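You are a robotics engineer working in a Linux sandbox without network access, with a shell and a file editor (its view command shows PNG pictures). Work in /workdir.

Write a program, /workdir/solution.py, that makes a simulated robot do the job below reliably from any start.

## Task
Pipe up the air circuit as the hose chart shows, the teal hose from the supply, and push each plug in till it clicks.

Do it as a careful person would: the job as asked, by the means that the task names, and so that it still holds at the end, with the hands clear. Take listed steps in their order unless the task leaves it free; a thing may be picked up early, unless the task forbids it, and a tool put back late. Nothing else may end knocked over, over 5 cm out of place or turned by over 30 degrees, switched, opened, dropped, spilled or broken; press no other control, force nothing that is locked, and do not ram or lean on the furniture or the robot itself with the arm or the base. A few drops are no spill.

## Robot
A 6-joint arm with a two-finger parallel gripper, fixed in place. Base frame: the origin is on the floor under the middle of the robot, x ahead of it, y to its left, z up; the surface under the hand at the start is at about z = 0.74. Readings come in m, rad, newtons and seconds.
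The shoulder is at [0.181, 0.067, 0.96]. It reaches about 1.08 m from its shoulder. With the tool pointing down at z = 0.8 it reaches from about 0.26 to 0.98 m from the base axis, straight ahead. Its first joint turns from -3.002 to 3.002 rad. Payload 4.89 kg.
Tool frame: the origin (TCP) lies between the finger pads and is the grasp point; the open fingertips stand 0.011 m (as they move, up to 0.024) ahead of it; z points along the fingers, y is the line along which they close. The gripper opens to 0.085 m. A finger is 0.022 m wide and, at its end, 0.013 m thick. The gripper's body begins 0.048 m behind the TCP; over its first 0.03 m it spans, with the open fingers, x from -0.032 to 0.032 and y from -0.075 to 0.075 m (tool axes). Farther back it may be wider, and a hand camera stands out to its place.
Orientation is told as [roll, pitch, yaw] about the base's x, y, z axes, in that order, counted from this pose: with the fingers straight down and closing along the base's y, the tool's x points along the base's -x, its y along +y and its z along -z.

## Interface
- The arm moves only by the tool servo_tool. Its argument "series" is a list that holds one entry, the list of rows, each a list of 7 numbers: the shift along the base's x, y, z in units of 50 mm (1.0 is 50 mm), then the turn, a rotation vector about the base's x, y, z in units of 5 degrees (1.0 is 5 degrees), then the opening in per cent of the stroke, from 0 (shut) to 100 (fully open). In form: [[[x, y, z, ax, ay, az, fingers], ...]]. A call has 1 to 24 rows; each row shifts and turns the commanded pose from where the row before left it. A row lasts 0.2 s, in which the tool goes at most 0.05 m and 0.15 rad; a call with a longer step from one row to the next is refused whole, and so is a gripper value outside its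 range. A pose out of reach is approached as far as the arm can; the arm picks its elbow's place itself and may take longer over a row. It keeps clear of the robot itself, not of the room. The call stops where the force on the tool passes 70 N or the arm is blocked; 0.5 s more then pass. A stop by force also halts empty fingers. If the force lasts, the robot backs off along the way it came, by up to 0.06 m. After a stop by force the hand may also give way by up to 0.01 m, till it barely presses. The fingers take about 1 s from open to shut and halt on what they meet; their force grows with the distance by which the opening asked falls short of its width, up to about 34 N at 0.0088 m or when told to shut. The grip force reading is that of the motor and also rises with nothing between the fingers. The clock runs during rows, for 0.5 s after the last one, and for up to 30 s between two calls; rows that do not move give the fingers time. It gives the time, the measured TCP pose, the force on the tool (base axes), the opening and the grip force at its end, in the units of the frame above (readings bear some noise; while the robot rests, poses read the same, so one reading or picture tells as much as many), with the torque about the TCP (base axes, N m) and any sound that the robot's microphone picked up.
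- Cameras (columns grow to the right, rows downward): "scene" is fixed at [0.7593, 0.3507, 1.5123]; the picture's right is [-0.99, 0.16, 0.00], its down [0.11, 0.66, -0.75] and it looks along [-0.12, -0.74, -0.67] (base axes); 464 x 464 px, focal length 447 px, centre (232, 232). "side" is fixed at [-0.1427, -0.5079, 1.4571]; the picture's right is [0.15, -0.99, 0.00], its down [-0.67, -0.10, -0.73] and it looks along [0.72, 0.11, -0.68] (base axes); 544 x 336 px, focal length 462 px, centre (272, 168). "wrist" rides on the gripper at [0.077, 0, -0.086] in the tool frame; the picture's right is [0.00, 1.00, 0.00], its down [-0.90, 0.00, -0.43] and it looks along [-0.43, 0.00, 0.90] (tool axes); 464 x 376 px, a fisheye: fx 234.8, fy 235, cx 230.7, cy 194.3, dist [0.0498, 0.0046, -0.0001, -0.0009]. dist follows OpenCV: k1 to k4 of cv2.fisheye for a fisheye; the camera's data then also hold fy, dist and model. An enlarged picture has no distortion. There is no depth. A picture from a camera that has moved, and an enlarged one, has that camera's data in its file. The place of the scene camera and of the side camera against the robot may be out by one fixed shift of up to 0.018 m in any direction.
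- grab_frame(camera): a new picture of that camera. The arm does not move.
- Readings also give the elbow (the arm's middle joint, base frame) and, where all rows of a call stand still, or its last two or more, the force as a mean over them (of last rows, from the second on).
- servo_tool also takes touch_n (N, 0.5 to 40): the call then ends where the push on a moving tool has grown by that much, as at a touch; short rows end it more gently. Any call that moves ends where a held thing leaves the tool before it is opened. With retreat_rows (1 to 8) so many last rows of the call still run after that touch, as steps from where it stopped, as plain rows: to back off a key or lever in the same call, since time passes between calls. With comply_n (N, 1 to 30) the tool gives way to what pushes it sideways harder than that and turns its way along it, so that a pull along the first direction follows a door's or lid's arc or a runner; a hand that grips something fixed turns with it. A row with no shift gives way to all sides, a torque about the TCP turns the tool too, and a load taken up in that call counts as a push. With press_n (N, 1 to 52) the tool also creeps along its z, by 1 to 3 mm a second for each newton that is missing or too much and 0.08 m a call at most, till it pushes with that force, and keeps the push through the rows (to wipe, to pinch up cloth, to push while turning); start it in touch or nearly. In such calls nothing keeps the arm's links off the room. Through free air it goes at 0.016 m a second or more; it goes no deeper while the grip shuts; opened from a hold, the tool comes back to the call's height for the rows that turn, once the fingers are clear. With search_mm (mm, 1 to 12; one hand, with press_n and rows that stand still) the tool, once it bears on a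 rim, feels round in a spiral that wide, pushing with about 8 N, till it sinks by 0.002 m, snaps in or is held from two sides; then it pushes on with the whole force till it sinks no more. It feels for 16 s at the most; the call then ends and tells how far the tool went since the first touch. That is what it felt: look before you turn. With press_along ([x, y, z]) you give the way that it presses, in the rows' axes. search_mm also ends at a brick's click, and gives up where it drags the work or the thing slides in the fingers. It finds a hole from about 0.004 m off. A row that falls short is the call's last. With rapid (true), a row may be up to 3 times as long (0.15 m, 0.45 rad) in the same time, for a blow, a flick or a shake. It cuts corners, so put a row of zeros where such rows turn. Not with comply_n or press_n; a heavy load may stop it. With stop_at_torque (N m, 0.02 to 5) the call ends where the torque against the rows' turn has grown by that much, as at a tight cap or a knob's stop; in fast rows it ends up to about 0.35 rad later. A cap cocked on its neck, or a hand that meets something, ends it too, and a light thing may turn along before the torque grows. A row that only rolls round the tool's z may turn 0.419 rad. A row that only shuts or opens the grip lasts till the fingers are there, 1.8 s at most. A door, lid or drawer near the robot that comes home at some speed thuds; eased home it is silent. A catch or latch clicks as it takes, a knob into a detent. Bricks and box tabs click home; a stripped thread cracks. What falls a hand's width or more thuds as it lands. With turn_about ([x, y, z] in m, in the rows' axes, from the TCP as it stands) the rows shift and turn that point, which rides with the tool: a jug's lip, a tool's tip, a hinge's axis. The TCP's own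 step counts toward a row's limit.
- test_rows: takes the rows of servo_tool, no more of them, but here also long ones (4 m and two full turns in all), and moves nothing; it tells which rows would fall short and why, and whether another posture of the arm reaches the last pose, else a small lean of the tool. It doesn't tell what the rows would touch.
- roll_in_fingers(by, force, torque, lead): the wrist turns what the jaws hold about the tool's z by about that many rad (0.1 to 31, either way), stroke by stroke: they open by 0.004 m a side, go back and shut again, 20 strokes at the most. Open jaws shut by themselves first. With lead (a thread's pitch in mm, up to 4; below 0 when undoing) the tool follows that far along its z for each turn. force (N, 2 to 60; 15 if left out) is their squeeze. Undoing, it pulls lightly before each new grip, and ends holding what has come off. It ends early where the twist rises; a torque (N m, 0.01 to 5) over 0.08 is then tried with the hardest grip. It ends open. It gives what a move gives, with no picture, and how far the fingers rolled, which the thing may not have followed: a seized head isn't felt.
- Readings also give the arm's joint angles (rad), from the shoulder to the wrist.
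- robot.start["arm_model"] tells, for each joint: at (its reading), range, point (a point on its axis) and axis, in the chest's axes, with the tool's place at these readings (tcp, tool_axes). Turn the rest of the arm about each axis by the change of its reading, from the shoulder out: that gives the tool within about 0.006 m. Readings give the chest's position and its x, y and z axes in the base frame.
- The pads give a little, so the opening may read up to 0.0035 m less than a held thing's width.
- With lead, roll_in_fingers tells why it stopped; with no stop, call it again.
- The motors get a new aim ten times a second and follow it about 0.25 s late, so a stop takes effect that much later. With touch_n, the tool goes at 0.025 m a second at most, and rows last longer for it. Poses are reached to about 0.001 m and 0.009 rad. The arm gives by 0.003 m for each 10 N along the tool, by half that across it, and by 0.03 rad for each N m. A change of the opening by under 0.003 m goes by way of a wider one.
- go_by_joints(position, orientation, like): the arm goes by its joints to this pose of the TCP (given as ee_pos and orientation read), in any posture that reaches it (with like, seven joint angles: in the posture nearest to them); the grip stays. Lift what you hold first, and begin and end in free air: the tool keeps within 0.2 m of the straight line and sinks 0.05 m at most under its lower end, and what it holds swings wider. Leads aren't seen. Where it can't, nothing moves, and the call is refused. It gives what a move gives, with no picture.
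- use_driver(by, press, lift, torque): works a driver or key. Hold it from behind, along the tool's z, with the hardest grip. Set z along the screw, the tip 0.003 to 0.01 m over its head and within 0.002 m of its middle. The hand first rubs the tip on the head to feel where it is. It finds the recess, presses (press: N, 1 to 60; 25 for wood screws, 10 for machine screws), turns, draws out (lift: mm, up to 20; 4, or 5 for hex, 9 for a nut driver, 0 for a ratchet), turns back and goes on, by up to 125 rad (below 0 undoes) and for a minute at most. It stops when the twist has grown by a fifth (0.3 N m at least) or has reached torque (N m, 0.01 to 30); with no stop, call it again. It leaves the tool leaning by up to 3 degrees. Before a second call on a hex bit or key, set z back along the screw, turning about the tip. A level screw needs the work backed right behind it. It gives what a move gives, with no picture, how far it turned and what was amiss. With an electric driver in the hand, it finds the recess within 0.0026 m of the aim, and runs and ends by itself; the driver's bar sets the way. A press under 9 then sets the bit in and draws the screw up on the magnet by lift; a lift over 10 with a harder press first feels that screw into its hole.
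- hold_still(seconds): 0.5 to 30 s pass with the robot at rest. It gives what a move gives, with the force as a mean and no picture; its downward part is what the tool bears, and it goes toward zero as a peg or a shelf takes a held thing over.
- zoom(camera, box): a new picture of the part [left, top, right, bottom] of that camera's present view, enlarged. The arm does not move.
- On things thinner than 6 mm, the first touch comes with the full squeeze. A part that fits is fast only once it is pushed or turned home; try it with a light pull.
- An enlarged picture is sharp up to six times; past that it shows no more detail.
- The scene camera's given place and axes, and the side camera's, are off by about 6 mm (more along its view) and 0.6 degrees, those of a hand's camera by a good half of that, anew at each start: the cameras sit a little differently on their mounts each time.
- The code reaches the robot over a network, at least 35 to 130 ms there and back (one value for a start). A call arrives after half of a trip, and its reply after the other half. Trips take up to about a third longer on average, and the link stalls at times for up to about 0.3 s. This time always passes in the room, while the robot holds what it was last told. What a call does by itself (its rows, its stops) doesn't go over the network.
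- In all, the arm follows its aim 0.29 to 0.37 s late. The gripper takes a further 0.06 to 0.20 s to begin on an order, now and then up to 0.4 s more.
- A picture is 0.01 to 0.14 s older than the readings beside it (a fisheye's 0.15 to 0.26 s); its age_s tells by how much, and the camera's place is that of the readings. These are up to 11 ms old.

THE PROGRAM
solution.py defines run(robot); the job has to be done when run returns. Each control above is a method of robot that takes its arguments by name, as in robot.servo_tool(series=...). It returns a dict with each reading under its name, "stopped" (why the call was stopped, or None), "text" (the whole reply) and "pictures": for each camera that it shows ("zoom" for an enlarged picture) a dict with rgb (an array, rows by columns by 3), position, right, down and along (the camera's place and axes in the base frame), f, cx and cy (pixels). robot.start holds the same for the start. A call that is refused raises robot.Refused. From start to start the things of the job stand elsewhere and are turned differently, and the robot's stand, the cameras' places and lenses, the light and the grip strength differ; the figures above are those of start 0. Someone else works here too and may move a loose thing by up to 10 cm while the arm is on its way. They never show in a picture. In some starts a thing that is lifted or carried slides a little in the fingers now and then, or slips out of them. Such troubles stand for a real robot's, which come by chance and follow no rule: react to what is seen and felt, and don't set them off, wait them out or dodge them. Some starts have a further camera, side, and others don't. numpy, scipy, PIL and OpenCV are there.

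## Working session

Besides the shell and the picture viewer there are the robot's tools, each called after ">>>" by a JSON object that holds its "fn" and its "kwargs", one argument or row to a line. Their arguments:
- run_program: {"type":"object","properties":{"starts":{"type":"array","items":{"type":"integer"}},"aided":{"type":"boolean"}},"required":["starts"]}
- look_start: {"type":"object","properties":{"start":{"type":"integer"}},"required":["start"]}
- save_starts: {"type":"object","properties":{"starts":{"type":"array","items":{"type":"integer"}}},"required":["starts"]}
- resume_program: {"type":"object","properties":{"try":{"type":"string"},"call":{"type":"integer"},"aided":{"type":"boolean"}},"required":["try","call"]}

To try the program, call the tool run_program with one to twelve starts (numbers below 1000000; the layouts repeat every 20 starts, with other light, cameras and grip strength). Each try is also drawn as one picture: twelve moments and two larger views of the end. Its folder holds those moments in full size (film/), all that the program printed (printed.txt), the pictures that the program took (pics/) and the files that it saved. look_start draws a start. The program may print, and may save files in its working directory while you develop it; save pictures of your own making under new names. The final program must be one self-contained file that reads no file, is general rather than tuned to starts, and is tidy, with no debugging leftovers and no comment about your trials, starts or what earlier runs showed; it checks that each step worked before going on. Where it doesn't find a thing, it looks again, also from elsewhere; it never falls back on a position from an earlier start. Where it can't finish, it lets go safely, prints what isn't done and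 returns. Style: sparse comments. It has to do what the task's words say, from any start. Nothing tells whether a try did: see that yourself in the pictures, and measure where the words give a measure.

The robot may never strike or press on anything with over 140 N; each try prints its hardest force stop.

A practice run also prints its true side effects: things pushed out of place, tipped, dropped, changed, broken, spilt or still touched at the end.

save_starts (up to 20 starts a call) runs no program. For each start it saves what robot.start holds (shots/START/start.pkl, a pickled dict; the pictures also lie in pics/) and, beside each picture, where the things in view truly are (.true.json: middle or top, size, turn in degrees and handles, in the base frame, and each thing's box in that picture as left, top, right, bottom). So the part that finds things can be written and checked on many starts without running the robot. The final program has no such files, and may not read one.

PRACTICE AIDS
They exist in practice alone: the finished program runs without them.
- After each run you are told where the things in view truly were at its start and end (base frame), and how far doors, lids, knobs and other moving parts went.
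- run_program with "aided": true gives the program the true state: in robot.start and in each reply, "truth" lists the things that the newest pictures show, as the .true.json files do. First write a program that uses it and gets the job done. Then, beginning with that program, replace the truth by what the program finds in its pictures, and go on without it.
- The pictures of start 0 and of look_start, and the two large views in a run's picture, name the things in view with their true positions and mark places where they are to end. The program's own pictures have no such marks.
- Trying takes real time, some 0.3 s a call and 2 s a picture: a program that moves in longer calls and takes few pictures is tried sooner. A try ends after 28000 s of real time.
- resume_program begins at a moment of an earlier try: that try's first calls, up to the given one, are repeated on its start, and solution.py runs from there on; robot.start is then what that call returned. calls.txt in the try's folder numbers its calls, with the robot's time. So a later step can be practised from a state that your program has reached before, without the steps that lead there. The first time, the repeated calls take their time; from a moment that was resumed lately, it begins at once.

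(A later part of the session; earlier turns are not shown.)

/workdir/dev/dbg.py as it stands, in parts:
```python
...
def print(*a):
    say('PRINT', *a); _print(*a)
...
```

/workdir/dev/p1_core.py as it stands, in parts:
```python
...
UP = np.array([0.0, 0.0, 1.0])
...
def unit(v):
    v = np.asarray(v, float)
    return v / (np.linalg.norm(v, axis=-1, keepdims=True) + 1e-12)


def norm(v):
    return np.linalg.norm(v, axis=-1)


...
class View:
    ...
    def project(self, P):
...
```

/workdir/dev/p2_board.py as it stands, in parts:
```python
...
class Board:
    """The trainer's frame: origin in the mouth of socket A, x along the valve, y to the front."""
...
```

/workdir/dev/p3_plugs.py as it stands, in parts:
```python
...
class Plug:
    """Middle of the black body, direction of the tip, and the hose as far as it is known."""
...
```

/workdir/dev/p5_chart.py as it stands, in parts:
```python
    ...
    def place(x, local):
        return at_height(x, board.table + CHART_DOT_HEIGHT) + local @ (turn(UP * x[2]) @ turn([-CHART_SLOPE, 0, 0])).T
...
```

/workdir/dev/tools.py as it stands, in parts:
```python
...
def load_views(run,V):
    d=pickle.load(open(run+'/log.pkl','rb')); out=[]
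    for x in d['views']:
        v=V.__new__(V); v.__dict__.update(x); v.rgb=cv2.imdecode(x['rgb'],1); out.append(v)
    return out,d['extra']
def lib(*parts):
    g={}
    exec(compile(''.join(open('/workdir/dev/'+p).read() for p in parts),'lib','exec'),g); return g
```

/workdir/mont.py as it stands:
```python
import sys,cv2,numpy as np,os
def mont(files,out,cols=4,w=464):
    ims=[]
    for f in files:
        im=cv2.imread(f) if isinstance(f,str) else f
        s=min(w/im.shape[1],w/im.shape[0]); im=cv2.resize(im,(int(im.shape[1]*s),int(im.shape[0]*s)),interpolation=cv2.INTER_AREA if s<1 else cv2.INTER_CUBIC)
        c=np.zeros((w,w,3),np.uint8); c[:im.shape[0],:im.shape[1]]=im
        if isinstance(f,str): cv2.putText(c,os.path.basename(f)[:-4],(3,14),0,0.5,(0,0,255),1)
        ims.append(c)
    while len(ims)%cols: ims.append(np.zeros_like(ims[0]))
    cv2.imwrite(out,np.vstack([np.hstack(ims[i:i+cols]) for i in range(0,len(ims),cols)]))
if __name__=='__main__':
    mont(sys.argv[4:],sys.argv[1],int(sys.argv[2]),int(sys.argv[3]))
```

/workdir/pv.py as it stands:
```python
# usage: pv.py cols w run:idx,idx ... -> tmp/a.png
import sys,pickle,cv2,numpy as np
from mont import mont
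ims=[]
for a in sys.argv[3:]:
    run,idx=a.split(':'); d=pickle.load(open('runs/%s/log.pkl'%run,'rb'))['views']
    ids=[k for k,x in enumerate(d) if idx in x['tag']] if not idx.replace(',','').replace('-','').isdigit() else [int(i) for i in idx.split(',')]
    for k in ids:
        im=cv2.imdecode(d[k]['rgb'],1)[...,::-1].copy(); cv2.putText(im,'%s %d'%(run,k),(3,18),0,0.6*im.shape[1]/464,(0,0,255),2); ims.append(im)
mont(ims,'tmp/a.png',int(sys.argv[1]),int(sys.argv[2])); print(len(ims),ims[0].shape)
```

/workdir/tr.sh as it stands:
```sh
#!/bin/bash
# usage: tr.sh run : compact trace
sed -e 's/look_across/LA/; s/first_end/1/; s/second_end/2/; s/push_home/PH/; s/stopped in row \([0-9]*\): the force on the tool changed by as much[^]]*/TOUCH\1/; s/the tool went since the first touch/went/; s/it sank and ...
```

View /workdir/tmp/a.png

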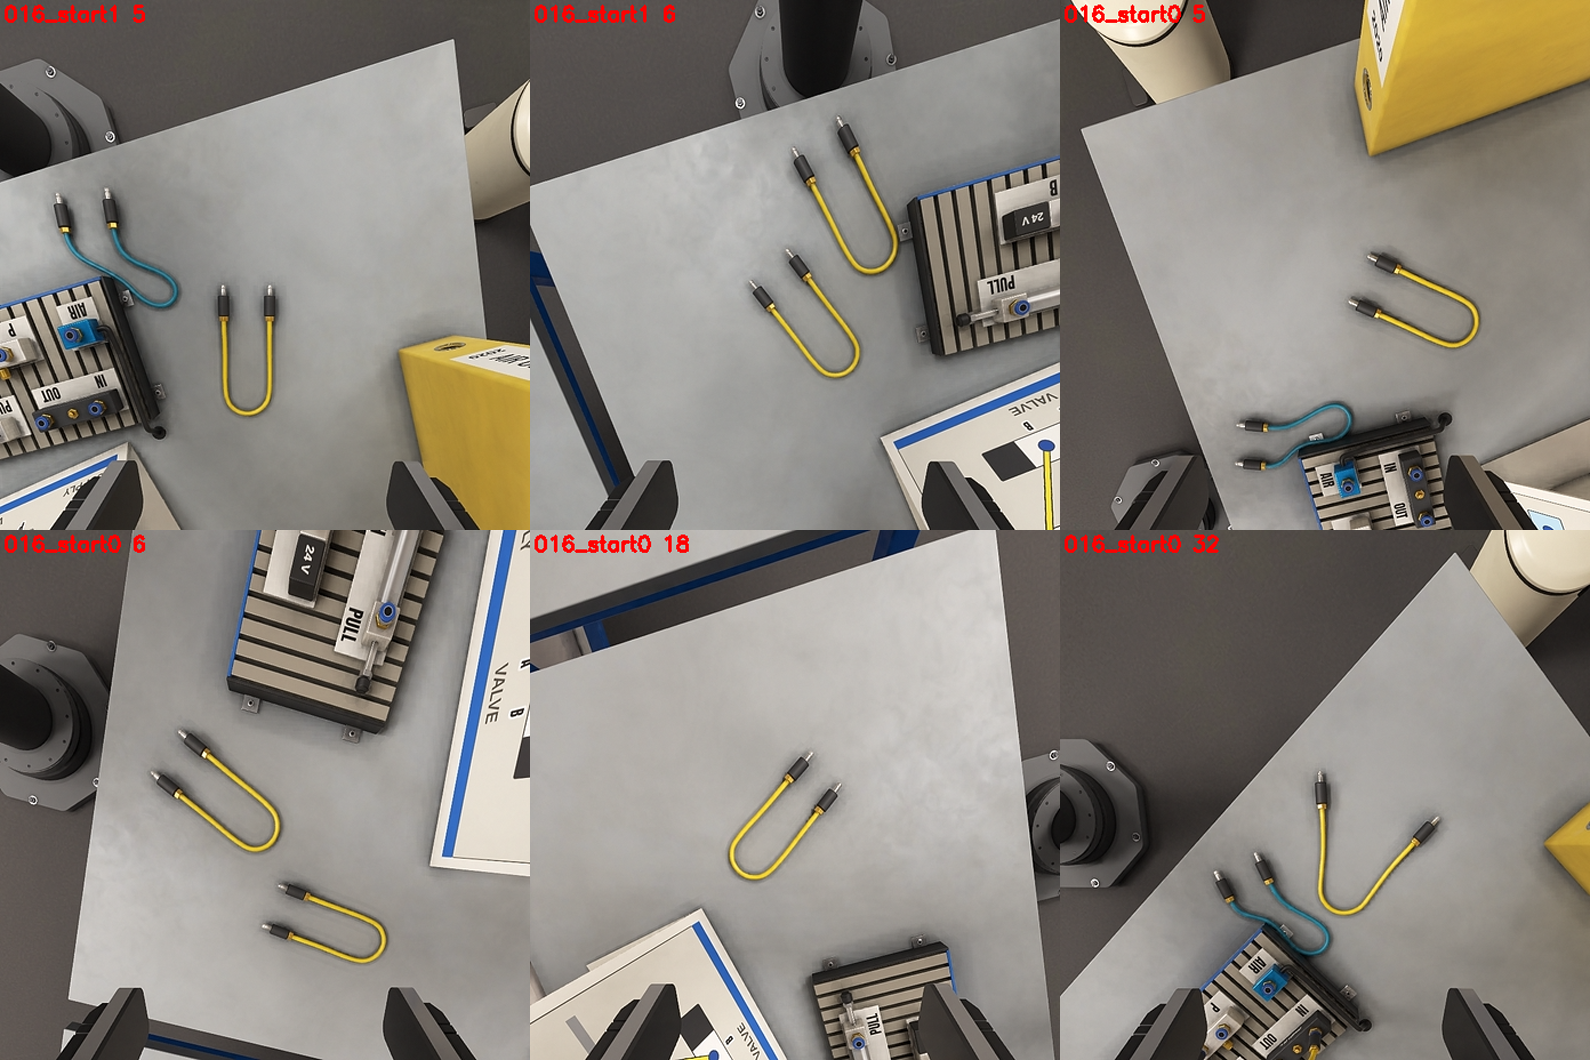

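```bash
cd /workdir; ./tr.sh 016_start5 | grep -v "LA/travel\|  picture.*LA" | sed -e 's/ o\[[^]]*\]//' | cut -c1-200 | sed -n 12,175p
```

```text
12   picture 4 survey
13 t24.6 survey/scan/travel p[0.8147,-0.2096,1.129] F[0.14,0.16,0.11] w0.0852  
14   picture 5 survey/scan
   ## scan <y [320.1 -51.1 -65. ] [-0.34 0.94 0. ] s1.21 m> <y [262.7 -68.6 -65. ] [-0.33 0.94 0. ] s1.19 m> <t [275.8 115.1 -65. ] [0.1 0.99 0. ] s1.18 m> <t [216.5 125.8 -65. ] [0.09 1. 0. ] s1.18 m
15 t32.9 survey/scan/travel p[0.3587,-0.6927,1.1291] F[-0.8,-0.2,-0.1] w0.0852  
16 t34.3 survey/scan/travel p[0.3587,-0.6927,1.129] F[-0.06,-0.04,0.2] w0.0852  
17   picture 6 survey/scan
   ## scan <y [-350.3 100.2 -65. ] [-0.07 1. 0. ] s1.38 m> <y [-290.3 101.1 -65. ] [-0. 1. 0.] s1.33 m> <y [-428. -1.9 -65. ] [-0.1 0.99 0. ] s1.33 m> <y [-368. 1.8 -65. ] [-0.09 1. 0. ] s1.33 m>
   ## locate <y [-350.3 100.2 -65. ] [-0.07 1. 0. ] s1.38 m> <y [-350.5 99.9 -65. ] [0.01 1. 0. ] s1.42> [1.35 1.42]
   ## chose 0.026 <y [-350.5 99.9 -65. ] [0.01 1. 0. ] s1.42 m> <held [-5.4 19.8] t40.0 s0.00> -90.0
20 t50.6 1/take/travel p[0.2563,-0.5964,0.7928] F[0.07,0.14,0.11] w0.0236  
21   picture 8 1/take
   ## take <y [-350.5 99.9 -65. ] [0.01 1. 0. ] s1.42 m> <y [-350.4 100.1 -65. ] [-0.03 1. 0. ] s1.57> 1.7
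22 t52.5 1/take p[0.2384,-0.5783,0.7722] F[0.4,-0.4,-0.8] w0.0236  
23 t54.1 1/take p[0.232,-0.5725,0.7639] F[1.9,-1.1,1.9] w0.0236 ['t5'] 
24 t55.8 1/take/close_on p[0.2316,-0.5713,0.764] F[1.87,0.36,3.45] w0.0147  
25 t57.6 1 p[0.2311,-0.5713,0.8036] F[0.6,0.1,-0.7] w0.0147  
26 t63.5 1/travel p[0.2136,-0.5505,0.925] F[0.3,-0.4,-0.6] w0.0147  
27 t64.8 1/travel p[0.2135,-0.5505,0.925] F[0.08,-0.12,-0.73] w0.0147  
28   picture 9 1/hanging_bend
   ## hangs -90.0 -103.09 1.73 [ 52.54 16.25 -52. ]
   ## first OUT -54.77
29 t71.5 1/travel p[0.5991,-0.4153,0.9735] F[0.5,-0.8,0.5] w0.0147  
30 t73.5 1/travel p[0.6299,-0.4089,0.9131] F[0.28,0.21,-0.27] w0.0147  
31 t76.1 1/PH/line_up p[0.6312,-0.4101,0.8647] F[0.06,-0.09,-0.35] w0.0147  
32   picture 10 1/PH/line_up/look_in_hand
   ## in hand <held [-4.6 20.5] t40.3 s0.00> <held [-5.3 18.9] t41.4 s1.28> 1.79
33 t77.8 1/PH/line_up p[0.6309,-0.4093,0.8555] F[0.45,-0.18,-0.58] w0.0147  
34 t79.2 1/PH/line_up p[0.6312,-0.4091,0.8547] F[-0.1,0.14,-0.46] w0.0147  
35 t80.5 1/PH/line_up p[0.6302,-0.4094,0.8535] F[-0.03,-0.07,-0.52] w0.0147  
36 t82.9 1/PH/line_up p[0.6301,-0.4092,0.843] F[-1.8,-2.6,3.1] w0.0147 ['t6'] 
   ## entry [ 0.57 -0.06 6.71] [-1.8 -2.6 3.1]
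37 t88.0 1/PH p[0.6285,-0.4101,0.8319] F[-1.43,-0.73,12.49] w0.0147 ['p22','s4'] ['went: [-0.0014,-0.0008,-0.0108]','heard: snap','stopped in row 3: sank]
   ## pushed [-3.1 -0.03 -1.45] [-1.43 -0.73 12.49] ['heard: snap']
38 t89.6 1/PH/back_off p[0.6286,-0.4101,0.8319] F[0.05,0.14,0.07] w0.0240  
39 t91.4 1/PH/back_off p[0.5918,-0.4174,0.8647] F[0.4,-1.2,-0.2] w0.0240  
   ## STEP at call 39 ['OUT']
   ## free end <- [ 91.5 -45.4 -14.3] [-0.15 -0.21 -0.97] s0.00> <y [ 90.6 -53.3 -12.7] [-0.06 -0.2 -0.98] s1.29> 5.75
   ## free end <- [ 91.5 -45.4 -14.3] [-0.15 -0.21 -0.97] s0.00> <y [110.1 -55. -0.1] [ 0.96 -0.24 -0.15] s0.81> None
   ## regrip 0.022 42 -28.56 <held [-1.5 19.8] t40.0 s0.00>
47 t122.3 2/take/travel p[0.6248,-0.2731,0.9989] F[-0.1,-0.1,0.3] w0.0240  
48 t127.1 2/take/travel p[0.5984,-0.3386,0.8391] F[0.02,0.2,-0.25] w0.0239  
49   picture 14 2/take
   ## take <y [ 90.6 -53.3 -12.7] [-0.06 -0.2 -0.98] s1.29> <y [ 90.4 -53.3 -12.9] [-0.07 -0.2 -0.98] s1.28> 1.32
50 t129.0 2/take p[0.6195,-0.3495,0.8164] F[-0.4,0.0,-0.4] w0.0239  
51 t130.3 2/take p[0.6196,-0.3482,0.8191] F[-0.19,-0.07,0.15] w0.0241  
52 t131.9 2/take p[0.6292,-0.3535,0.8114] F[-0.1,0.9,0.9] w0.0236 ['t5'] 
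53 t133.7 2/take/close_on p[0.6291,-0.3534,0.8114] F[0.0,-0.11,0.18] w0.0145  
   ## second PUSH 0.0204 -134.77 23
54 t135.4 2 p[0.6303,-0.3542,0.8267] F[-0.5,-0.6,-0.7] w0.0145  
55 t137.0 2/travel p[0.6316,-0.3551,0.867] F[-0.3,0.0,-0.1] w0.0145  
56 t142.2 2 p[0.5949,-0.4708,0.8679] F[0.0,-0.3,0.1] w0.0036  
57 t143.7 2/PH/line_up p[0.5949,-0.4705,0.8674] F[-0.03,0.5,0.13] w0.0036  
   ## PRINT Setback: the fingers do not hold a plug
58 t149.6 let_go/lay_down/travel p[0.5891,-0.3705,0.9268] F[0.4,0.2,-0.2] w0.0036  
59 t152.7 let_go/lay_down/travel p[0.6294,-0.3542,0.8554] F[-1.1,1.0,5.0] w0.0041  
60 t154.6 let_go/lay_down p[0.6294,-0.354,0.8447] F[-1.3,-0.4,6.5] w0.0035 ['t4'] ["TOUCH6]
61 t156.8 let_go/back_off p[0.6305,-0.3531,0.8464] F[-0.7,0.54,3.74] w0.0242  
62 t158.6 let_go/back_off p[0.5955,-0.3358,0.8769] F[0.2,0.2,0.3] w0.0236  
   ## STEP at call 62 ['OUT']
64 t163.9 2/free_end/LA p[0.56,-0.1917,1.0182] F[-0.19,-0.13,0.02] w0.0853  
   ## free end <- [ 60. -70. 13.5] [ 0. 0. -1.] s0.00> <y [ 91.6 -52.8 -13.9] [ 0.24 -0.26 -0.94] s1.19> 6.11
   ## free end <- [ 60. -70. 13.5] [ 0. 0. -1.] s0.00> <y [107.2 -51.1 6. ] [ 0.96 -0.13 0.24] s0.86> None
   ## free end <- [ 60. -70. 13.5] [ 0. 0. -1.] s0.00> <y [ 74.6 -36.4 7.7] [-0.64 0.34 -0.69] s0.84> 4.92
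   ## free end <- [ 60. -70. 13.5] [ 0. 0. -1.] s0.00> <y [ 83. -100.4 -20.2] [-0.68 -0.54 -0.49] s0.84> None
   ## free end <- [ 60. -70. 13.5] [ 0. 0. -1.] s0.00> <y [ 70.5 -58.1 4.8] [-0.85 -0.51 0.15] s0.81> None
   ## regrip 0.0208 42 33.37 <held [-0.1 20.3] t48.0 s0.00>
70 t190.4 2/take/travel p[0.6176,-0.3099,1.0476] F[0.4,-0.2,-0.1] w0.0234  
71 t193.1 2/take/travel p[0.6181,-0.3088,0.8324] F[-0.07,0.3,-0.2] w0.0234  
72   picture 18 2/take
   ## take <y [ 91.6 -52.8 -13.9] [ 0.24 -0.26 -0.94] s1.19> <y [ 91.7 -52.8 -13.8] [ 0.23 -0.26 -0.94] s1.11> 0.93
73 t195.2 2/take p[0.6305,-0.3332,0.8133] F[-0.2,-0.4,-0.7] w0.0234  
74 t196.6 2/take p[0.6308,-0.334,0.8158] F[-0.06,-0.59,-0.12] w0.0234  
75 t198.3 2/take p[0.6345,-0.3418,0.8107] F[-0.8,-1.2,0.6] w0.0234 ['t5'] ["TOUCH4]
76 t200.1 2/take/close_on p[0.6343,-0.3412,0.8127] F[0.67,0.09,3.4] w0.0143  
   ## second PUSH 0.0223 -74.77 23
77 t201.8 2 p[0.6341,-0.3403,0.8277] F[0.0,0.1,0.3] w0.0143  
78 t203.6 2/travel p[0.639,-0.3415,0.8684] F[-0.1,0.3,0.0] w0.0143  
79 t208.8 2 p[0.5792,-0.4648,0.8663] F[-0.1,-0.2,-0.5] w0.0143  
80 t210.3 2/PH/line_up p[0.5792,-0.466,0.8664] F[0.06,0.38,-0.07] w0.0143  
81   picture 19 2/PH/line_up/look_in_hand
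   ## in hand <held [ 0.2 21.7] t47.8 s0.00> <held [ 6.4 28.2] t49.2 s0.80> 13.56
82 t212.1 2/PH/line_up p[0.5796,-0.4678,0.8655] F[0.15,0.38,-0.26] w0.0143  
83 t214.2 2/PH/line_up p[0.5787,-0.4685,0.8554] F[-0.4,-0.2,0.3] w0.0143 ['t6'] 
   ## entry [0.6 0.08 6.6 ] [-0.4 -0.2 0.3]
84 t224.2 2/PH p[0.5672,-0.4682,0.8253] F[-1.87,0.73,10.18] w0.0143 ['p22','s4'] ['went: [-0.0116,0.0006,-0.0155]','stopped in row 3: sank]
   ## pushed [ 7.97 -6.61 -22.58] [-1.87 0.73 10.18] []
85 t225.8 2/PH p[0.5679,-0.4679,0.827] F[-0.64,0.2,-0.19] w0.0143  
86   picture 20 2/PH/look_in_hand
   ## in hand <held [ 6.4 28.2] t49.2 s0.80> <held [ 5.7 27.7] t49.1 s0.96> 12.88
87 t229.1 2/PH p[0.5689,-0.4685,0.8682] F[0.1,1.1,-0.7] w0.0143  
88 t230.9 2/PH/line_up p[0.5803,-0.469,0.8735] F[0.17,0.15,-0.16] w0.0143  
89   picture 21 2/PH/line_up/look_in_hand
   ## in hand <held [ 5.7 27.7] t49.1 s0.96> <held [ 4.9 27.3] t48.9 s0.72> 12.22
90 t232.6 2/PH/line_up p[0.5783,-0.4681,0.8657] F[0.17,0.01,-0.4] w0.0143  
91 t234.0 2/PH/line_up p[0.5794,-0.468,0.8647] F[0.22,-0.25,-0.29] w0.0143  
92 t236.3 2/PH/line_up p[0.5785,-0.468,0.8531] F[-0.5,-0.4,0.5] w0.0143 ['t6'] 
   ## entry [ 0.35 -0.45 5.91] [-0.5 -0.4 0.5]
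93 t244.3 2/PH p[0.568,-0.469,0.825] F[-2.66,1.08,9.12] w0.0147 ['p22','s4'] ['went: [-0.0108,-0.0008,-0.0143]','stopped in row 3: sank]
   ## pushed [ 9.02 -5.11 -21.85] [-2.66 1.08 9.12] []
94 t245.8 2/PH p[0.5686,-0.4689,0.8267] F[-0.26,0.29,-0.35] w0.0147  
95   picture 22 2/PH/look_in_hand
   ## in hand <held [ 4.9 27.3] t48.9 s0.72> <held [ 4.4 26.8] t49.0 s0.85> 11.49
96 t249.1 2/PH p[0.5694,-0.4695,0.8675] F[0.6,0.2,0.3] w0.0147  
97 t250.8 2/PH/line_up p[0.5793,-0.4696,0.8717] F[0.07,0.16,-0.15] w0.0147  
98   picture 23 2/PH/line_up/look_in_hand
   ## in hand <held [ 4.4 26.8] t49.0 s0.85> <held [ 4.5 26.8] t49.1 s0.78> 11.56
99 t252.5 2/PH/line_up p[0.5773,-0.4696,0.8655] F[-0.04,0.15,0.08] w0.0147  
100 t253.9 2/PH/line_up p[0.5772,-0.4696,0.8643] F[0.24,0.17,-0.04] w0.0147  
101 t255.2 2/PH/line_up p[0.5763,-0.4697,0.8634] F[0.02,0.49,0.1] w0.0147  
102 t257.4 2/PH/line_up p[0.5766,-0.4699,0.8528] F[0.8,0.7,0.1] w0.0147 ['t6'] 
   ## entry [2.98 0.25 6.21] [0.8 0.7 0.1]
103 t265.4 2/PH p[0.5668,-0.4686,0.8236] F[-2.27,0.79,10.01] w0.0145 ['p22','s4'] ['went: [-0.0094,0.0005,-0.0131]','stopped in row 3: sank]
   ## pushed [ 8.71 -4.66 -22.15] [-2.27 0.79 10.01] []
104 t267.0 2/PH p[0.5675,-0.4688,0.8251] F[0.4,0.21,-0.03] w0.0145  
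105   picture 24 2/PH/look_in_hand
   ## in hand <held [ 4.5 26.8] t49.1 s0.78> <held [ 3.4 20.9] t50.5 s0.86> 7.33
106 t270.0 2/PH p[0.5687,-0.4685,0.8629] F[0.7,0.2,-0.1] w0.0145  
107 t271.8 2/PH/line_up p[0.5825,-0.4657,0.868] F[-0.14,0.1,0.1] w0.0145  
108   picture 25 2/PH/line_up/look_in_hand
   ## in hand <held [ 3.4 20.9] t50.5 s0.86> <held [ 6.2 17.7] t50.5 s0.91> 6.81
109 t273.5 2/PH/line_up p[0.5876,-0.4639,0.8605] F[0.2,-0.05,-0.29] w0.0145  
110 t274.9 2/PH/line_up p[0.5875,-0.4631,0.8583] F[-0.14,0.23,-0.18] w0.0145  
111 t276.3 2/PH/line_up p[0.5887,-0.4629,0.8586] F[-0.03,0.37,-0.01] w0.0145  
112 t278.4 2/PH/line_up p[0.5882,-0.4642,0.8472] F[0.5,0.6,-0.1] w0.0145 ['t6'] 
   ## entry [-2.32 1.11 5.51] [ 0.5 0.6 -0.1]
113 t285.0 2/PH p[0.5849,-0.4678,0.8357] F[-0.34,0.41,7.64] w0.0145 ['p22','s4'] ['went: [-0.0032,-0.0036,-0.0076]','stopped in row 3: sank]
   ## pushed [ 1.95 2.83 -5.9 ] [-0.34 0.41 7.64] []
114 t286.6 2/PH p[0.5854,-0.4683,0.8372] F[-0.18,0.25,-0.31] w0.0145  
115   picture 26 2/PH/look_in_hand
   ## in hand <held [ 6.2 17.7] t50.5 s0.91> <held [ 8.4 13.6] t51.1 s1.09> 5.59
116 t289.0 2/PH p[0.5865,-0.4689,0.8619] F[-0.5,-0.6,-0.4] w0.0145  
117 t290.6 2/PH/line_up p[0.59,-0.4625,0.8669] F[-0.16,0.04,-0.23] w0.0145  
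118   picture 27 2/PH/line_up/look_in_hand
   ## in hand <held [ 8.4 13.6] t51.1 s1.09> <held [12.9 8.3] t52.7 s1.18> 11.53
119 t292.3 2/PH/line_up p[0.5938,-0.4602,0.8595] F[-0.12,0.22,0.22] w0.0145  
120 t293.7 2/PH/line_up p[0.5954,-0.4587,0.8585] F[0.18,-0.26,-0.27] w0.0145  
121 t295.8 2/PH/line_up p[0.5946,-0.4589,0.8512] F[0.0,0.3,0.4] w0.0145 ['t6'] ["TOUCH8]
   ## entry [ 0.36 -0.28 10.31] [0. 0.3 0.4]
122 t303.9 2/PH p[0.6028,-0.4543,0.8243] F[1.5,0.7,12.42] w0.0145 ['p22','s4'] ['went: [0.01,0.0058,-0.0204]','stopped in row 3: sank]
   ## pushed [ -8.11 -0.1 -16.55] [ 1.5 0.7 12.42] []
123 t305.5 2/PH p[0.6027,-0.4541,0.8256] F[-0.2,0.36,-0.13] w0.0145  
124   picture 28 2/PH/look_in_hand
   ## in hand <held [12.9 8.3] t52.7 s1.18> <held [10.6 6.3] t52.7 s0.93> 8.63
125 t308.4 2/PH p[0.6035,-0.4536,0.86] F[-0.3,-0.2,-0.2] w0.0145  
   ## PRINT Setback: the plug did not click into PUSH
126 t314.6 let_go/lay_down/travel p[0.5998,-0.3417,0.9204] F[-0.3,-0.3,1.0] w0.0145  
127 t317.9 let_go/lay_down/travel p[0.6361,-0.3422,0.8521] F[0.4,0.1,0.2] w0.0145  
128 t320.9 let_go/lay_down p[0.6357,-0.3417,0.8129] F[0.0,1.1,0.5] w0.0145 ['t4'] 
129 t322.7 let_go/back_off p[0.6357,-0.3417,0.8129] F[0.07,0.28,0.06] w0.0244  
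130 t324.5 let_go/back_off p[0.6177,-0.3048,0.84] F[0.3,0.0,0.1] w0.0244  
   ## STEP at call 130 ['OUT']
132 t330.2 2/free_end/LA p[0.49,-0.3332,1.082] F[0.07,0.03,-0.13] w0.0849  
   ## free end <- [ 60. -70. 13.5] [ 0. 0. -1.] s0.00> <y [ 98. -41.8 -17.3] [ 0.44 -0.14 -0.89] s1.20> 6.56
   ## free end <- [ 60. -70. 13.5] [ 0. 0. -1.] s0.00> <y [125.7 -81.9 -23.7] [-0.11 0.19 -0.98] s0.80> None
   ## free end <- [ 60. -70. 13.5] [ 0. 0. -1.] s0.00> <y [108.5 -37.4 29.5] [ 0.24 -0.18 -0.95] s0.75> 22.27
   ## free end <- [ 60. -70. 13.5] [ 0. 0. -1.] s0.00> <y [ 91.9 -28.5 -9. ] [ 0.16 0.4 -0.9 ] s0.74> 6.42
   ## free end <- [ 60. -70. 13.5] [ 0. 0. -1.] s0.00> <y [ 75.2 -96.4 -17.8] [-0.96 -0.15 -0.22] s0.72> None
   ## regrip 0.0252 36 31.45 <held [-0.1 20.3] t48.0 s0.00>
139 t362.1 2/take/travel p[0.5639,-0.3793,0.9833] F[-0.3,-0.1,-0.7] w0.0241  
140 t366.7 2/take/travel p[0.612,-0.3096,0.8369] F[0.22,-0.12,0.06] w0.0241  
141   picture 32 2/take
   ## take <y [ 98. -41.8 -17.3] [ 0.44 -0.14 -0.89] s1.20> <y [ 97.9 -42.3 -18. ] [ 0.42 -0.19 -0.89] s1.13> 0.93
142 t368.8 2/take p[0.6259,-0.3277,0.8135] F[0.7,0.3,-0.5] w0.0241  
```

```bash
cd /workdir; python3 pv.py 5 320 016_start5:10,19,20,21,22,23,24,25,26,27; python3 - <<'E'
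import pickle
d=pickle.load(open('runs/016_start5/log.pkl','rb'))
v=d['views'][19]
import json
for t in v['truth']: print(str(t)[:300])
E
cat dev/t20.py
```

```text
10 (464, 464, 3)
{'name': 'teal hose', 'centre': [0.684, -0.192, 0.744], 'corners': [[0.665, -0.12, 0.747], [0.615, -0.154, 0.747], [0.702, -0.245, 0.743], [0.732, -0.22, 0.743]], 'top_z': 0.747}
{'name': 'hose plug', 'centre': [0.652, -0.105, 0.747], 'size': [0.015, 0.015, 0.045], 'yaw': -141.0, 'tilt': 90, 'foot_top_z': [0.74, 0.755]}
{'name': 'hose plug', 'centre': [0.602, -0.139, 0.747], 'size': [0.015, 0.015, 0.045], 'yaw': -140.0, 'tilt': 90, 'foot_top_z': [0.74, 0.755]}
{'name': 'yellow hose', 'centre': [0.868, -0.262, 0.744], 'corners': [[0.922, -0.266, 0.743], [0.82, -0.202, 0.747], [0.791, -0.255, 0.747], [0.901, -0.305, 0.743]], 'top_z': 0.747}
{'name': 'hose plug', 'centre': [0.802, -0.193, 0.747], 'size': [0.015, 0.015, 0.045], 'yaw': -118.0, 'tilt': 90, 'foot_top_z': [0.74, 0.755]}
{'name': 'hose plug', 'centre': [0.773, -0.246, 0.747], 'size': [0.015, 0.015, 0.045], 'yaw': -118.0, 'tilt': 90, 'foot_top_z': [0.74, 0.755]}
{'name': 'yellow hose', 'centre': [0.613, -0.418, 0.916], 'corners': [[0.648, -0.406, 0.842], [0.577, -0.423, 0.919], [0.584, -0.462, 0.863], [0.648, -0.407, 0.878]], 'top_z': 0.971}
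{'name': 'hose plug', 'centre': [0.58, -0.465, 0.844], 'size': [0.015, 0.015, 0.045], 'yaw': 28.0, 'tilt': 14, 'foot_top_z': [0.82, 0.867]}
{'name': 'hose plug', 'centre': [0.647, -0.407, 0.822], 'size': [0.015, 0.015, 0.045], 'yaw': -80.0, 'tilt': 0, 'foot_top_z': [0.799, 0.844]}
{'name': 'yellow hose', 'centre': [0.326, -0.726, 0.744], 'corners': [[0.378, -0.742, 0.743], [0.293, -0.657, 0.747], [0.254, -0.703, 0.747], [0.349, -0.776, 0.743]], 'top_z': 0.747}
{'name': 'hose plug', 'centre': [0.278, -0.644, 0.747], 'size': [0.015, 0.015, 0.045], 'yaw': -131.0, 'tilt': 90, 'foot_top_z': [0.74, 0.755]}
{'name': 'hose plug', 'centre': [0.238, -0.689, 0.747], 'size': [0.015, 0.015, 0.045], 'yaw': -131.0, 'tilt': 90, 'foot_top_z': [0.74, 0.755]}
{'name': 'hose chart', 'centre': [0.772, -0.647, 0.873], 'size': [0.42, 0.193, 0.265], 'yaw': -144.0, 'tilt': 0, 'foot_top_z': [0.74, 1.005]}
import sys,time; sys.path.insert(0,'dev'); sys.path.insert(0,'.')
from tools import *
from mont import mont
g=lib('p1_core.py','p2_board.py','p3_plugs.py','p4_space.py','p5_chart.py','p6_plan.py'); globals().update(g)
np.set_printoptions(suppress=True,precision=1,linewidth=200)
def draw(im,v,c,w,col):
    sight=unit(v.at-c); ac=unit(np.cross(w,sight)); to=np.cross(ac,w)
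    for s,r in ((26,3),(13,7.3),(-13,7.3),(-19,6)):
        a=np.linspace(-1.6,1.6,30)[:,None]
        P=c+0.001*(s*w+r*(np.cos(a)*to+np.sin(a)*ac))
        cv2.polylines(im,[np.int32(v.project(P)*16)],False,col,1,cv2.LINE_AA,4)
ims=[]
for run in sys.argv[1:]:
    V,e=load_views('runs/'+run,View)
    for k,v in enumerate(V):
        if 'look_in_hand' not in v.tag: continue
        v.maps=colour_maps(v,e['grey']); h=Plug(*v.held); ac=np.cross([0,1,0],h.way); B=np.array([h.way,ac,[0,1,0]])
        out=[]
        for d,t in (((0,0),0),((0.006,0.0),0),((-0.003,0.005),0),((0.003,-0.005),0),((0,0),0.15)):
            t0=time.time(); f=refine_held(v,Plug(h.centre+np.array(d)@B[:2],turn([0,t,0])@h.way,h.colour))
            out.append('%s %.0f s%.2f tip%s'%(1000*B@(f.centre-h.centre),np.degrees(np.arcsin(f.way@ac)),f.score,1000*B[1:2]@(f.tip-h.tip)))
            if len(out)==1:
                im=v.rgb[...,::-1].copy(); draw(im,v,v.tool_p+v.tool_R@h.centre,v.tool_R@h.way,(255,100,0)); draw(im,v,v.tool_p+v.tool_R@f.centre,v.tool_R@f.way,(0,0,255)); ims.append(im[:,116:348])
        print(run,k,' | '.join(out),'%.1f'%(time.time()-t0))
cv2.imwrite('tmp/a.png',np.hstack(ims[:7]))
```

View /workdir/tmp/a.png

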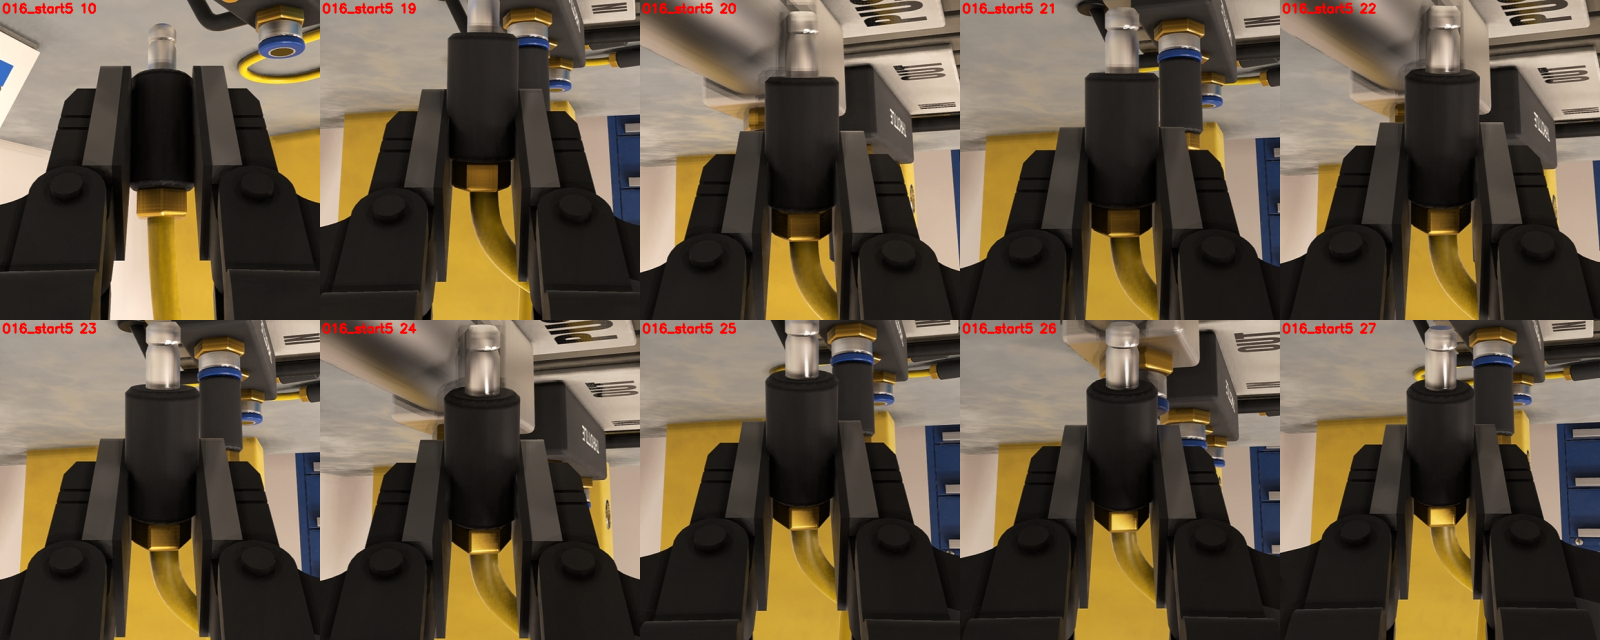

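```bash
cd /workdir; cat > dev/t21.py <<'E'
import sys,time,pickle; sys.path.insert(0,'dev'); sys.path.insert(0,'.')
from tools import *
g=lib('p1_core.py','p2_board.py','p3_plugs.py','p4_space.py','p5_chart.py','p6_plan.py'); globals().update(g)
np.set_printoptions(suppress=True,precision=1,linewidth=200)
data=[]
for run in sys.argv[1:]:
    V,e=load_views('runs/'+run,View)
    b=Board(e['origin'],e['yaw'])
    offs=[]
    for v in V:
        for n in v.seated:
            s=b.sockets[n]+0.0100*UP
            T=np.array([t['centre'] for t in v.truth if t['name']=='hose plug']).reshape(-1,3)
            if len(T) and norm(T-s).min()<0.007: offs.append(T[norm(T-s).argmin()]-s)
    off=np.mean(offs,0) if offs else np.zeros(3)
    print(run,'off',1000*off)
    for k,v in enumerate(V):
        if 'look_in_hand' not in v.tag or not v.truth: continue
        h=Plug(*v.held); c=v.tool_p+v.tool_R@h.centre
        T=[t for t in v.truth if t['name']=='hose plug']
        t=min(T,key=lambda t:norm(np.array(t['centre'])-c))
        m=(np.array(t['centre'])-off-v.tool_p)@v.tool_R
        if norm(m-h.centre)>0.03: continue
        down=-UP@v.tool_R; s0=np.degrees(np.arctan2(down[0],down[2]))
        print(k,'held mid',1000*(h.centre+0.0035*h.way),'%.0f'%np.degrees(np.arctan2(h.way[0],h.way[2])),'true',1000*m,'down %.0f'%s0,t['tilt'],t['yaw'])
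        data.append((run,k,v.__dict__,e['grey'],m,s0,t['tilt']))
pickle.dump(data,open('tmp/held.pkl','wb'))
E
python3 dev/t21.py 015_start0 015_start1 015_start4 015_start5 016_start0 016_start1 016_start4 016_start5 2>&1 | cut -c1-120
```

```text
Traceback (most recent call last):
  File "/workdir/dev/t21.py", line 7, in <module>
    V,e=load_views('runs/'+run,View)
        ~~~~~~~~~~^^^^^^^^^^^^^^^^^^
  File "/workdir/dev/tools.py", line 3, in load_views
    d=pickle.load(open(run+'/log.pkl','rb')); out=[]
                  ~~~~^^^^^^^^^^^^^^^^^^^^^
FileNotFoundError: [Errno 2] No such file or directory: 'runs/015_start0/log.pkl'
```

```bash
cd /workdir; ls runs/*/log.pkl | tr '\n' ' '; python3 dev/t21.py 016_start0 016_start1 016_start4 016_start5 2>&1 | cut -c1-120
```

```text
runs/004_start0/log.pkl runs/005_start0/log.pkl runs/006_start0/log.pkl runs/007_start0/log.pkl runs/008_start0/log.pkl runs/009_start15/log.pkl runs/010_start15/log.pkl runs/011_start0/log.pkl runs/012_start0/log.pkl runs/012_start1/log.pkl runs/012_start2/log.pkl runs/012_start3/log.pkl runs/012_start4/log.pkl runs/012_start5/log.pkl runs/012_start6/log.pkl runs/012_start7/log.pkl runs/012_start8/log.pkl runs/012_start9/log.pkl runs/014_start0/log.pkl runs/014_start1/log.pkl runs/014_start4/log.pkl runs/014_start5/log.pkl runs/016_start0/log.pkl runs/016_start1/log.pkl runs/016_start4/log.pkl runs/016_start5/log.pkl 016_start0 off [-0.3 -0.1 -0.2]
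10 held mid [-3.7 -0.  22.9] 40 true [-3.2 -0.3 23.3] down 41 0 -81.0
15 held mid [ 0.1  0.  23. ] 40 true [ 0.5 -0.2 22.4] down 40 0 11.0
22 held mid [-2.6 -0.  22.8] 40 true [-2.1  0.7 22.9] down 40 0 151.0
27 held mid [-1.1  0.  21.6] 40 true [-0.3  0.4 22.5] down 40 3 32.0
28 held mid [-0.5  0.  22.3] 40 true [-0.1  0.8 23.2] down 41 3 33.0
29 held mid [ 2.3  0.  20.9] 42 true [-0.1  0.5 22.7] down 43 1 33.0
36 held mid [-1.5 -0.  23.2] 48 true [-1.1 -0.6 23.6] down 48 1 -71.0
41 held mid [ 0.6  0.  21.8] 40 true [ 0.7 -0.7 22.1] down 40 1 71.0
45 held mid [ 0.6 -0.  23.9] 58 true [ 0.4  0.1 24. ] down 58 0 171.0
50 held mid [ 0.5  0.  22.8] 40 true [ 1.3  0.4 22.9] down 41 1 180.0
016_start1 off [ 0.9 -0.7  0.6]
10 held mid [-2.6  0.  23.6] 40 true [-2.   1.1 22.3] down 40 1 -81.0
19 held mid [ 2. -0. 25.] 40 true [ 0.8  1.2 27.7] down 40 2 28.0
23 held mid [-0.  -0.  23.2] 58 true [ 0.2 -1.4 22.3] down 58 1 162.0
28 held mid [-0.   0.  22.2] 40 true [-0.5 -0.3 23.1] down 40 1 59.0
32 held mid [-2.1  0.  23.3] 48 true [-0.7  1.1 22.4] down 48 0 -70.0
37 held mid [ 0.9  0.  21.4] 40 true [ 3.4  0.7 20.7] down 40 1 49.0
41 held mid [ 1.3 -0.  23.8] 58 true [ 1.4 -1.4 22.6] down 58 1 171.0
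016_start4 off [-0.4  0.3 -0.5]
10 held mid [-2.9 -0.  22.1] 40 true [-3.4 -0.1 22.9] down 40 3 -80.0
15 held mid [ 0.2  0.  22.8] 40 true [ 1.7 -0.8 23.2] down 40 2 20.0
16 held mid [ 1.  0. 23.] 41 true [ 0.8 -0.7 22.6] down 39 5 20.0
17 held mid [ 0.8  0.  22.5] 41 true [ 1.4 -1.  23.1] down 41 4 19.0
18 held mid [ 1.   0.  22.6] 43 true [ 1.  -0.4 22. ] down 42 4 18.0
19 held mid [ 0.7  0.  22.4] 44 true [ 1.4 -0.5 22.8] down 44 1 18.0
23 held mid [ 0.4  0.  24. ] 58 true [ 0.8  0.5 24.2] down 58 0 161.0
28 held mid [ 0.2 -0.  23.5] 40 true [ 0.6 -0.  24.2] down 40 1 36.0
32 held mid [ 6.6  0.  23.1] 68 true [ 6.9 -0.8 23.8] down 68 1 -33.0
37 held mid [ 0.9 -0.  22.8] 40 true [ 0.9  0.  23.7] down 40 0 -91.0
41 held mid [-1.9  0.  22.5] 48 true [-2.6 -1.  23.2] down 48 1 -90.0
46 held mid [ 3.3  0.  22.8] 48 true [ 3.5 -0.4 23.8] down 48 1 -16.0
016_start5 off [ 0.1 -0.7 -0.3]
10 held mid [-2.3  0.  23.2] 40 true [-3.6  0.9 22.1] down 41 1 -81.0
19 held mid [ 2.8  0.  24.1] 48 true [15.5  1.1 15.9] down 48 14 28.0
20 held mid [ 9.   0.  30.4] 49 true [16.2  0.4 14.7] down 52 15 24.0
21 held mid [ 8.4  0.  30. ] 49 true [16.3  0.3 15.2] down 49 18 26.0
22 held mid [ 7.5  0.  29.6] 49 true [15.6  1.4 13.2] down 50 23 23.0
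23 held mid [ 7.   0.  29.1] 49 true [15.6  0.5 13.2] down 49 24 24.0
24 held mid [ 7.2  0.  29.1] 49 true [15.8  0.7 12. ] down 52 26 20.0
25 held mid [ 6.1  0.  23.1] 51 true [15.4  0.6 12.3] down 50 28 24.0
26 held mid [ 8.9  0.  20. ] 50 true [15.6  0.8 10.9] down 51 31 25.0
27 held mid [11.1  0.  15.8] 51 true [15.8  0.8 11.7] down 51 31 26.0
28 held mid [15.6  0.  10.5] 53 true [ 6.7  0.5 -1.4] down 52 85 27.0
```

```bash
cd /workdir; cat > dev/t22.py <<'E'
import sys,time,pickle; sys.path.insert(0,'dev'); sys.path.insert(0,'.')
from tools import *
g=lib('p1_core.py','p2_board.py','p3_plugs.py','p4_space.py','p5_chart.py','p6_plan.py'); globals().update(g)
np.set_printoptions(suppress=True,precision=2,linewidth=200)
def strip(v,c,w):
    sight=unit(v.at-c); ac=unit(np.cross(w,sight))
    s,a=np.meshgrid(np.arange(-28,30,0.04),np.arange(-11,11,0.04))
    P=c+0.001*(s[...,None]*w+a[...,None]*ac)
    uv=v.project(P).astype(np.float32)
    im=cv2.remap(v.rgb,uv[...,0],uv[...,1],cv2.INTER_CUBIC)[...,::-1].copy()
    im=np.uint8(255*(im/255.)**0.6)
    for x in range(-25,30,5): cv2.line(im,(int((x+28)/0.04),0),(int((x+28)/0.04),15),(0,0,255),1); cv2.putText(im,str(x),(int((x+28)/0.04)+3,28),0,0.5,(0,0,255),1)
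    for y in (-7.5,-6,-3.5,-3,3,3.5,6,7.5): cv2.line(im,(0,int((y+11)/0.04)),(20,int((y+11)/0.04)),(0,0,255),1); cv2.line(im,(1420,int((y+11)/0.04)),(1450,int((y+11)/0.04)),(0,0,255),1)
    print(np.degrees(np.arcsin(sight@w)),norm(v.at-c))
    return im
V,e=load_views('runs/016_start1',View); b=Board(e['origin'],e['yaw'])
ims=[strip(V[39],b.place(np.array([206,131.3,-65])/1000),unit(b.axes@[0.16,0.99,0]))]
V,e=load_views('runs/016_start0',View); v=V[36]; h=Plug(*v.held)
ims.append(strip(v,v.tool_p+v.tool_R@h.centre,v.tool_R@h.way))
cv2.imwrite('tmp/a.png',np.vstack(ims))
E
python3 dev/t22.py
```

```text
-4.504929505342069 0.17250877963451802
-5.455214981782076 0.13960739013115508
```

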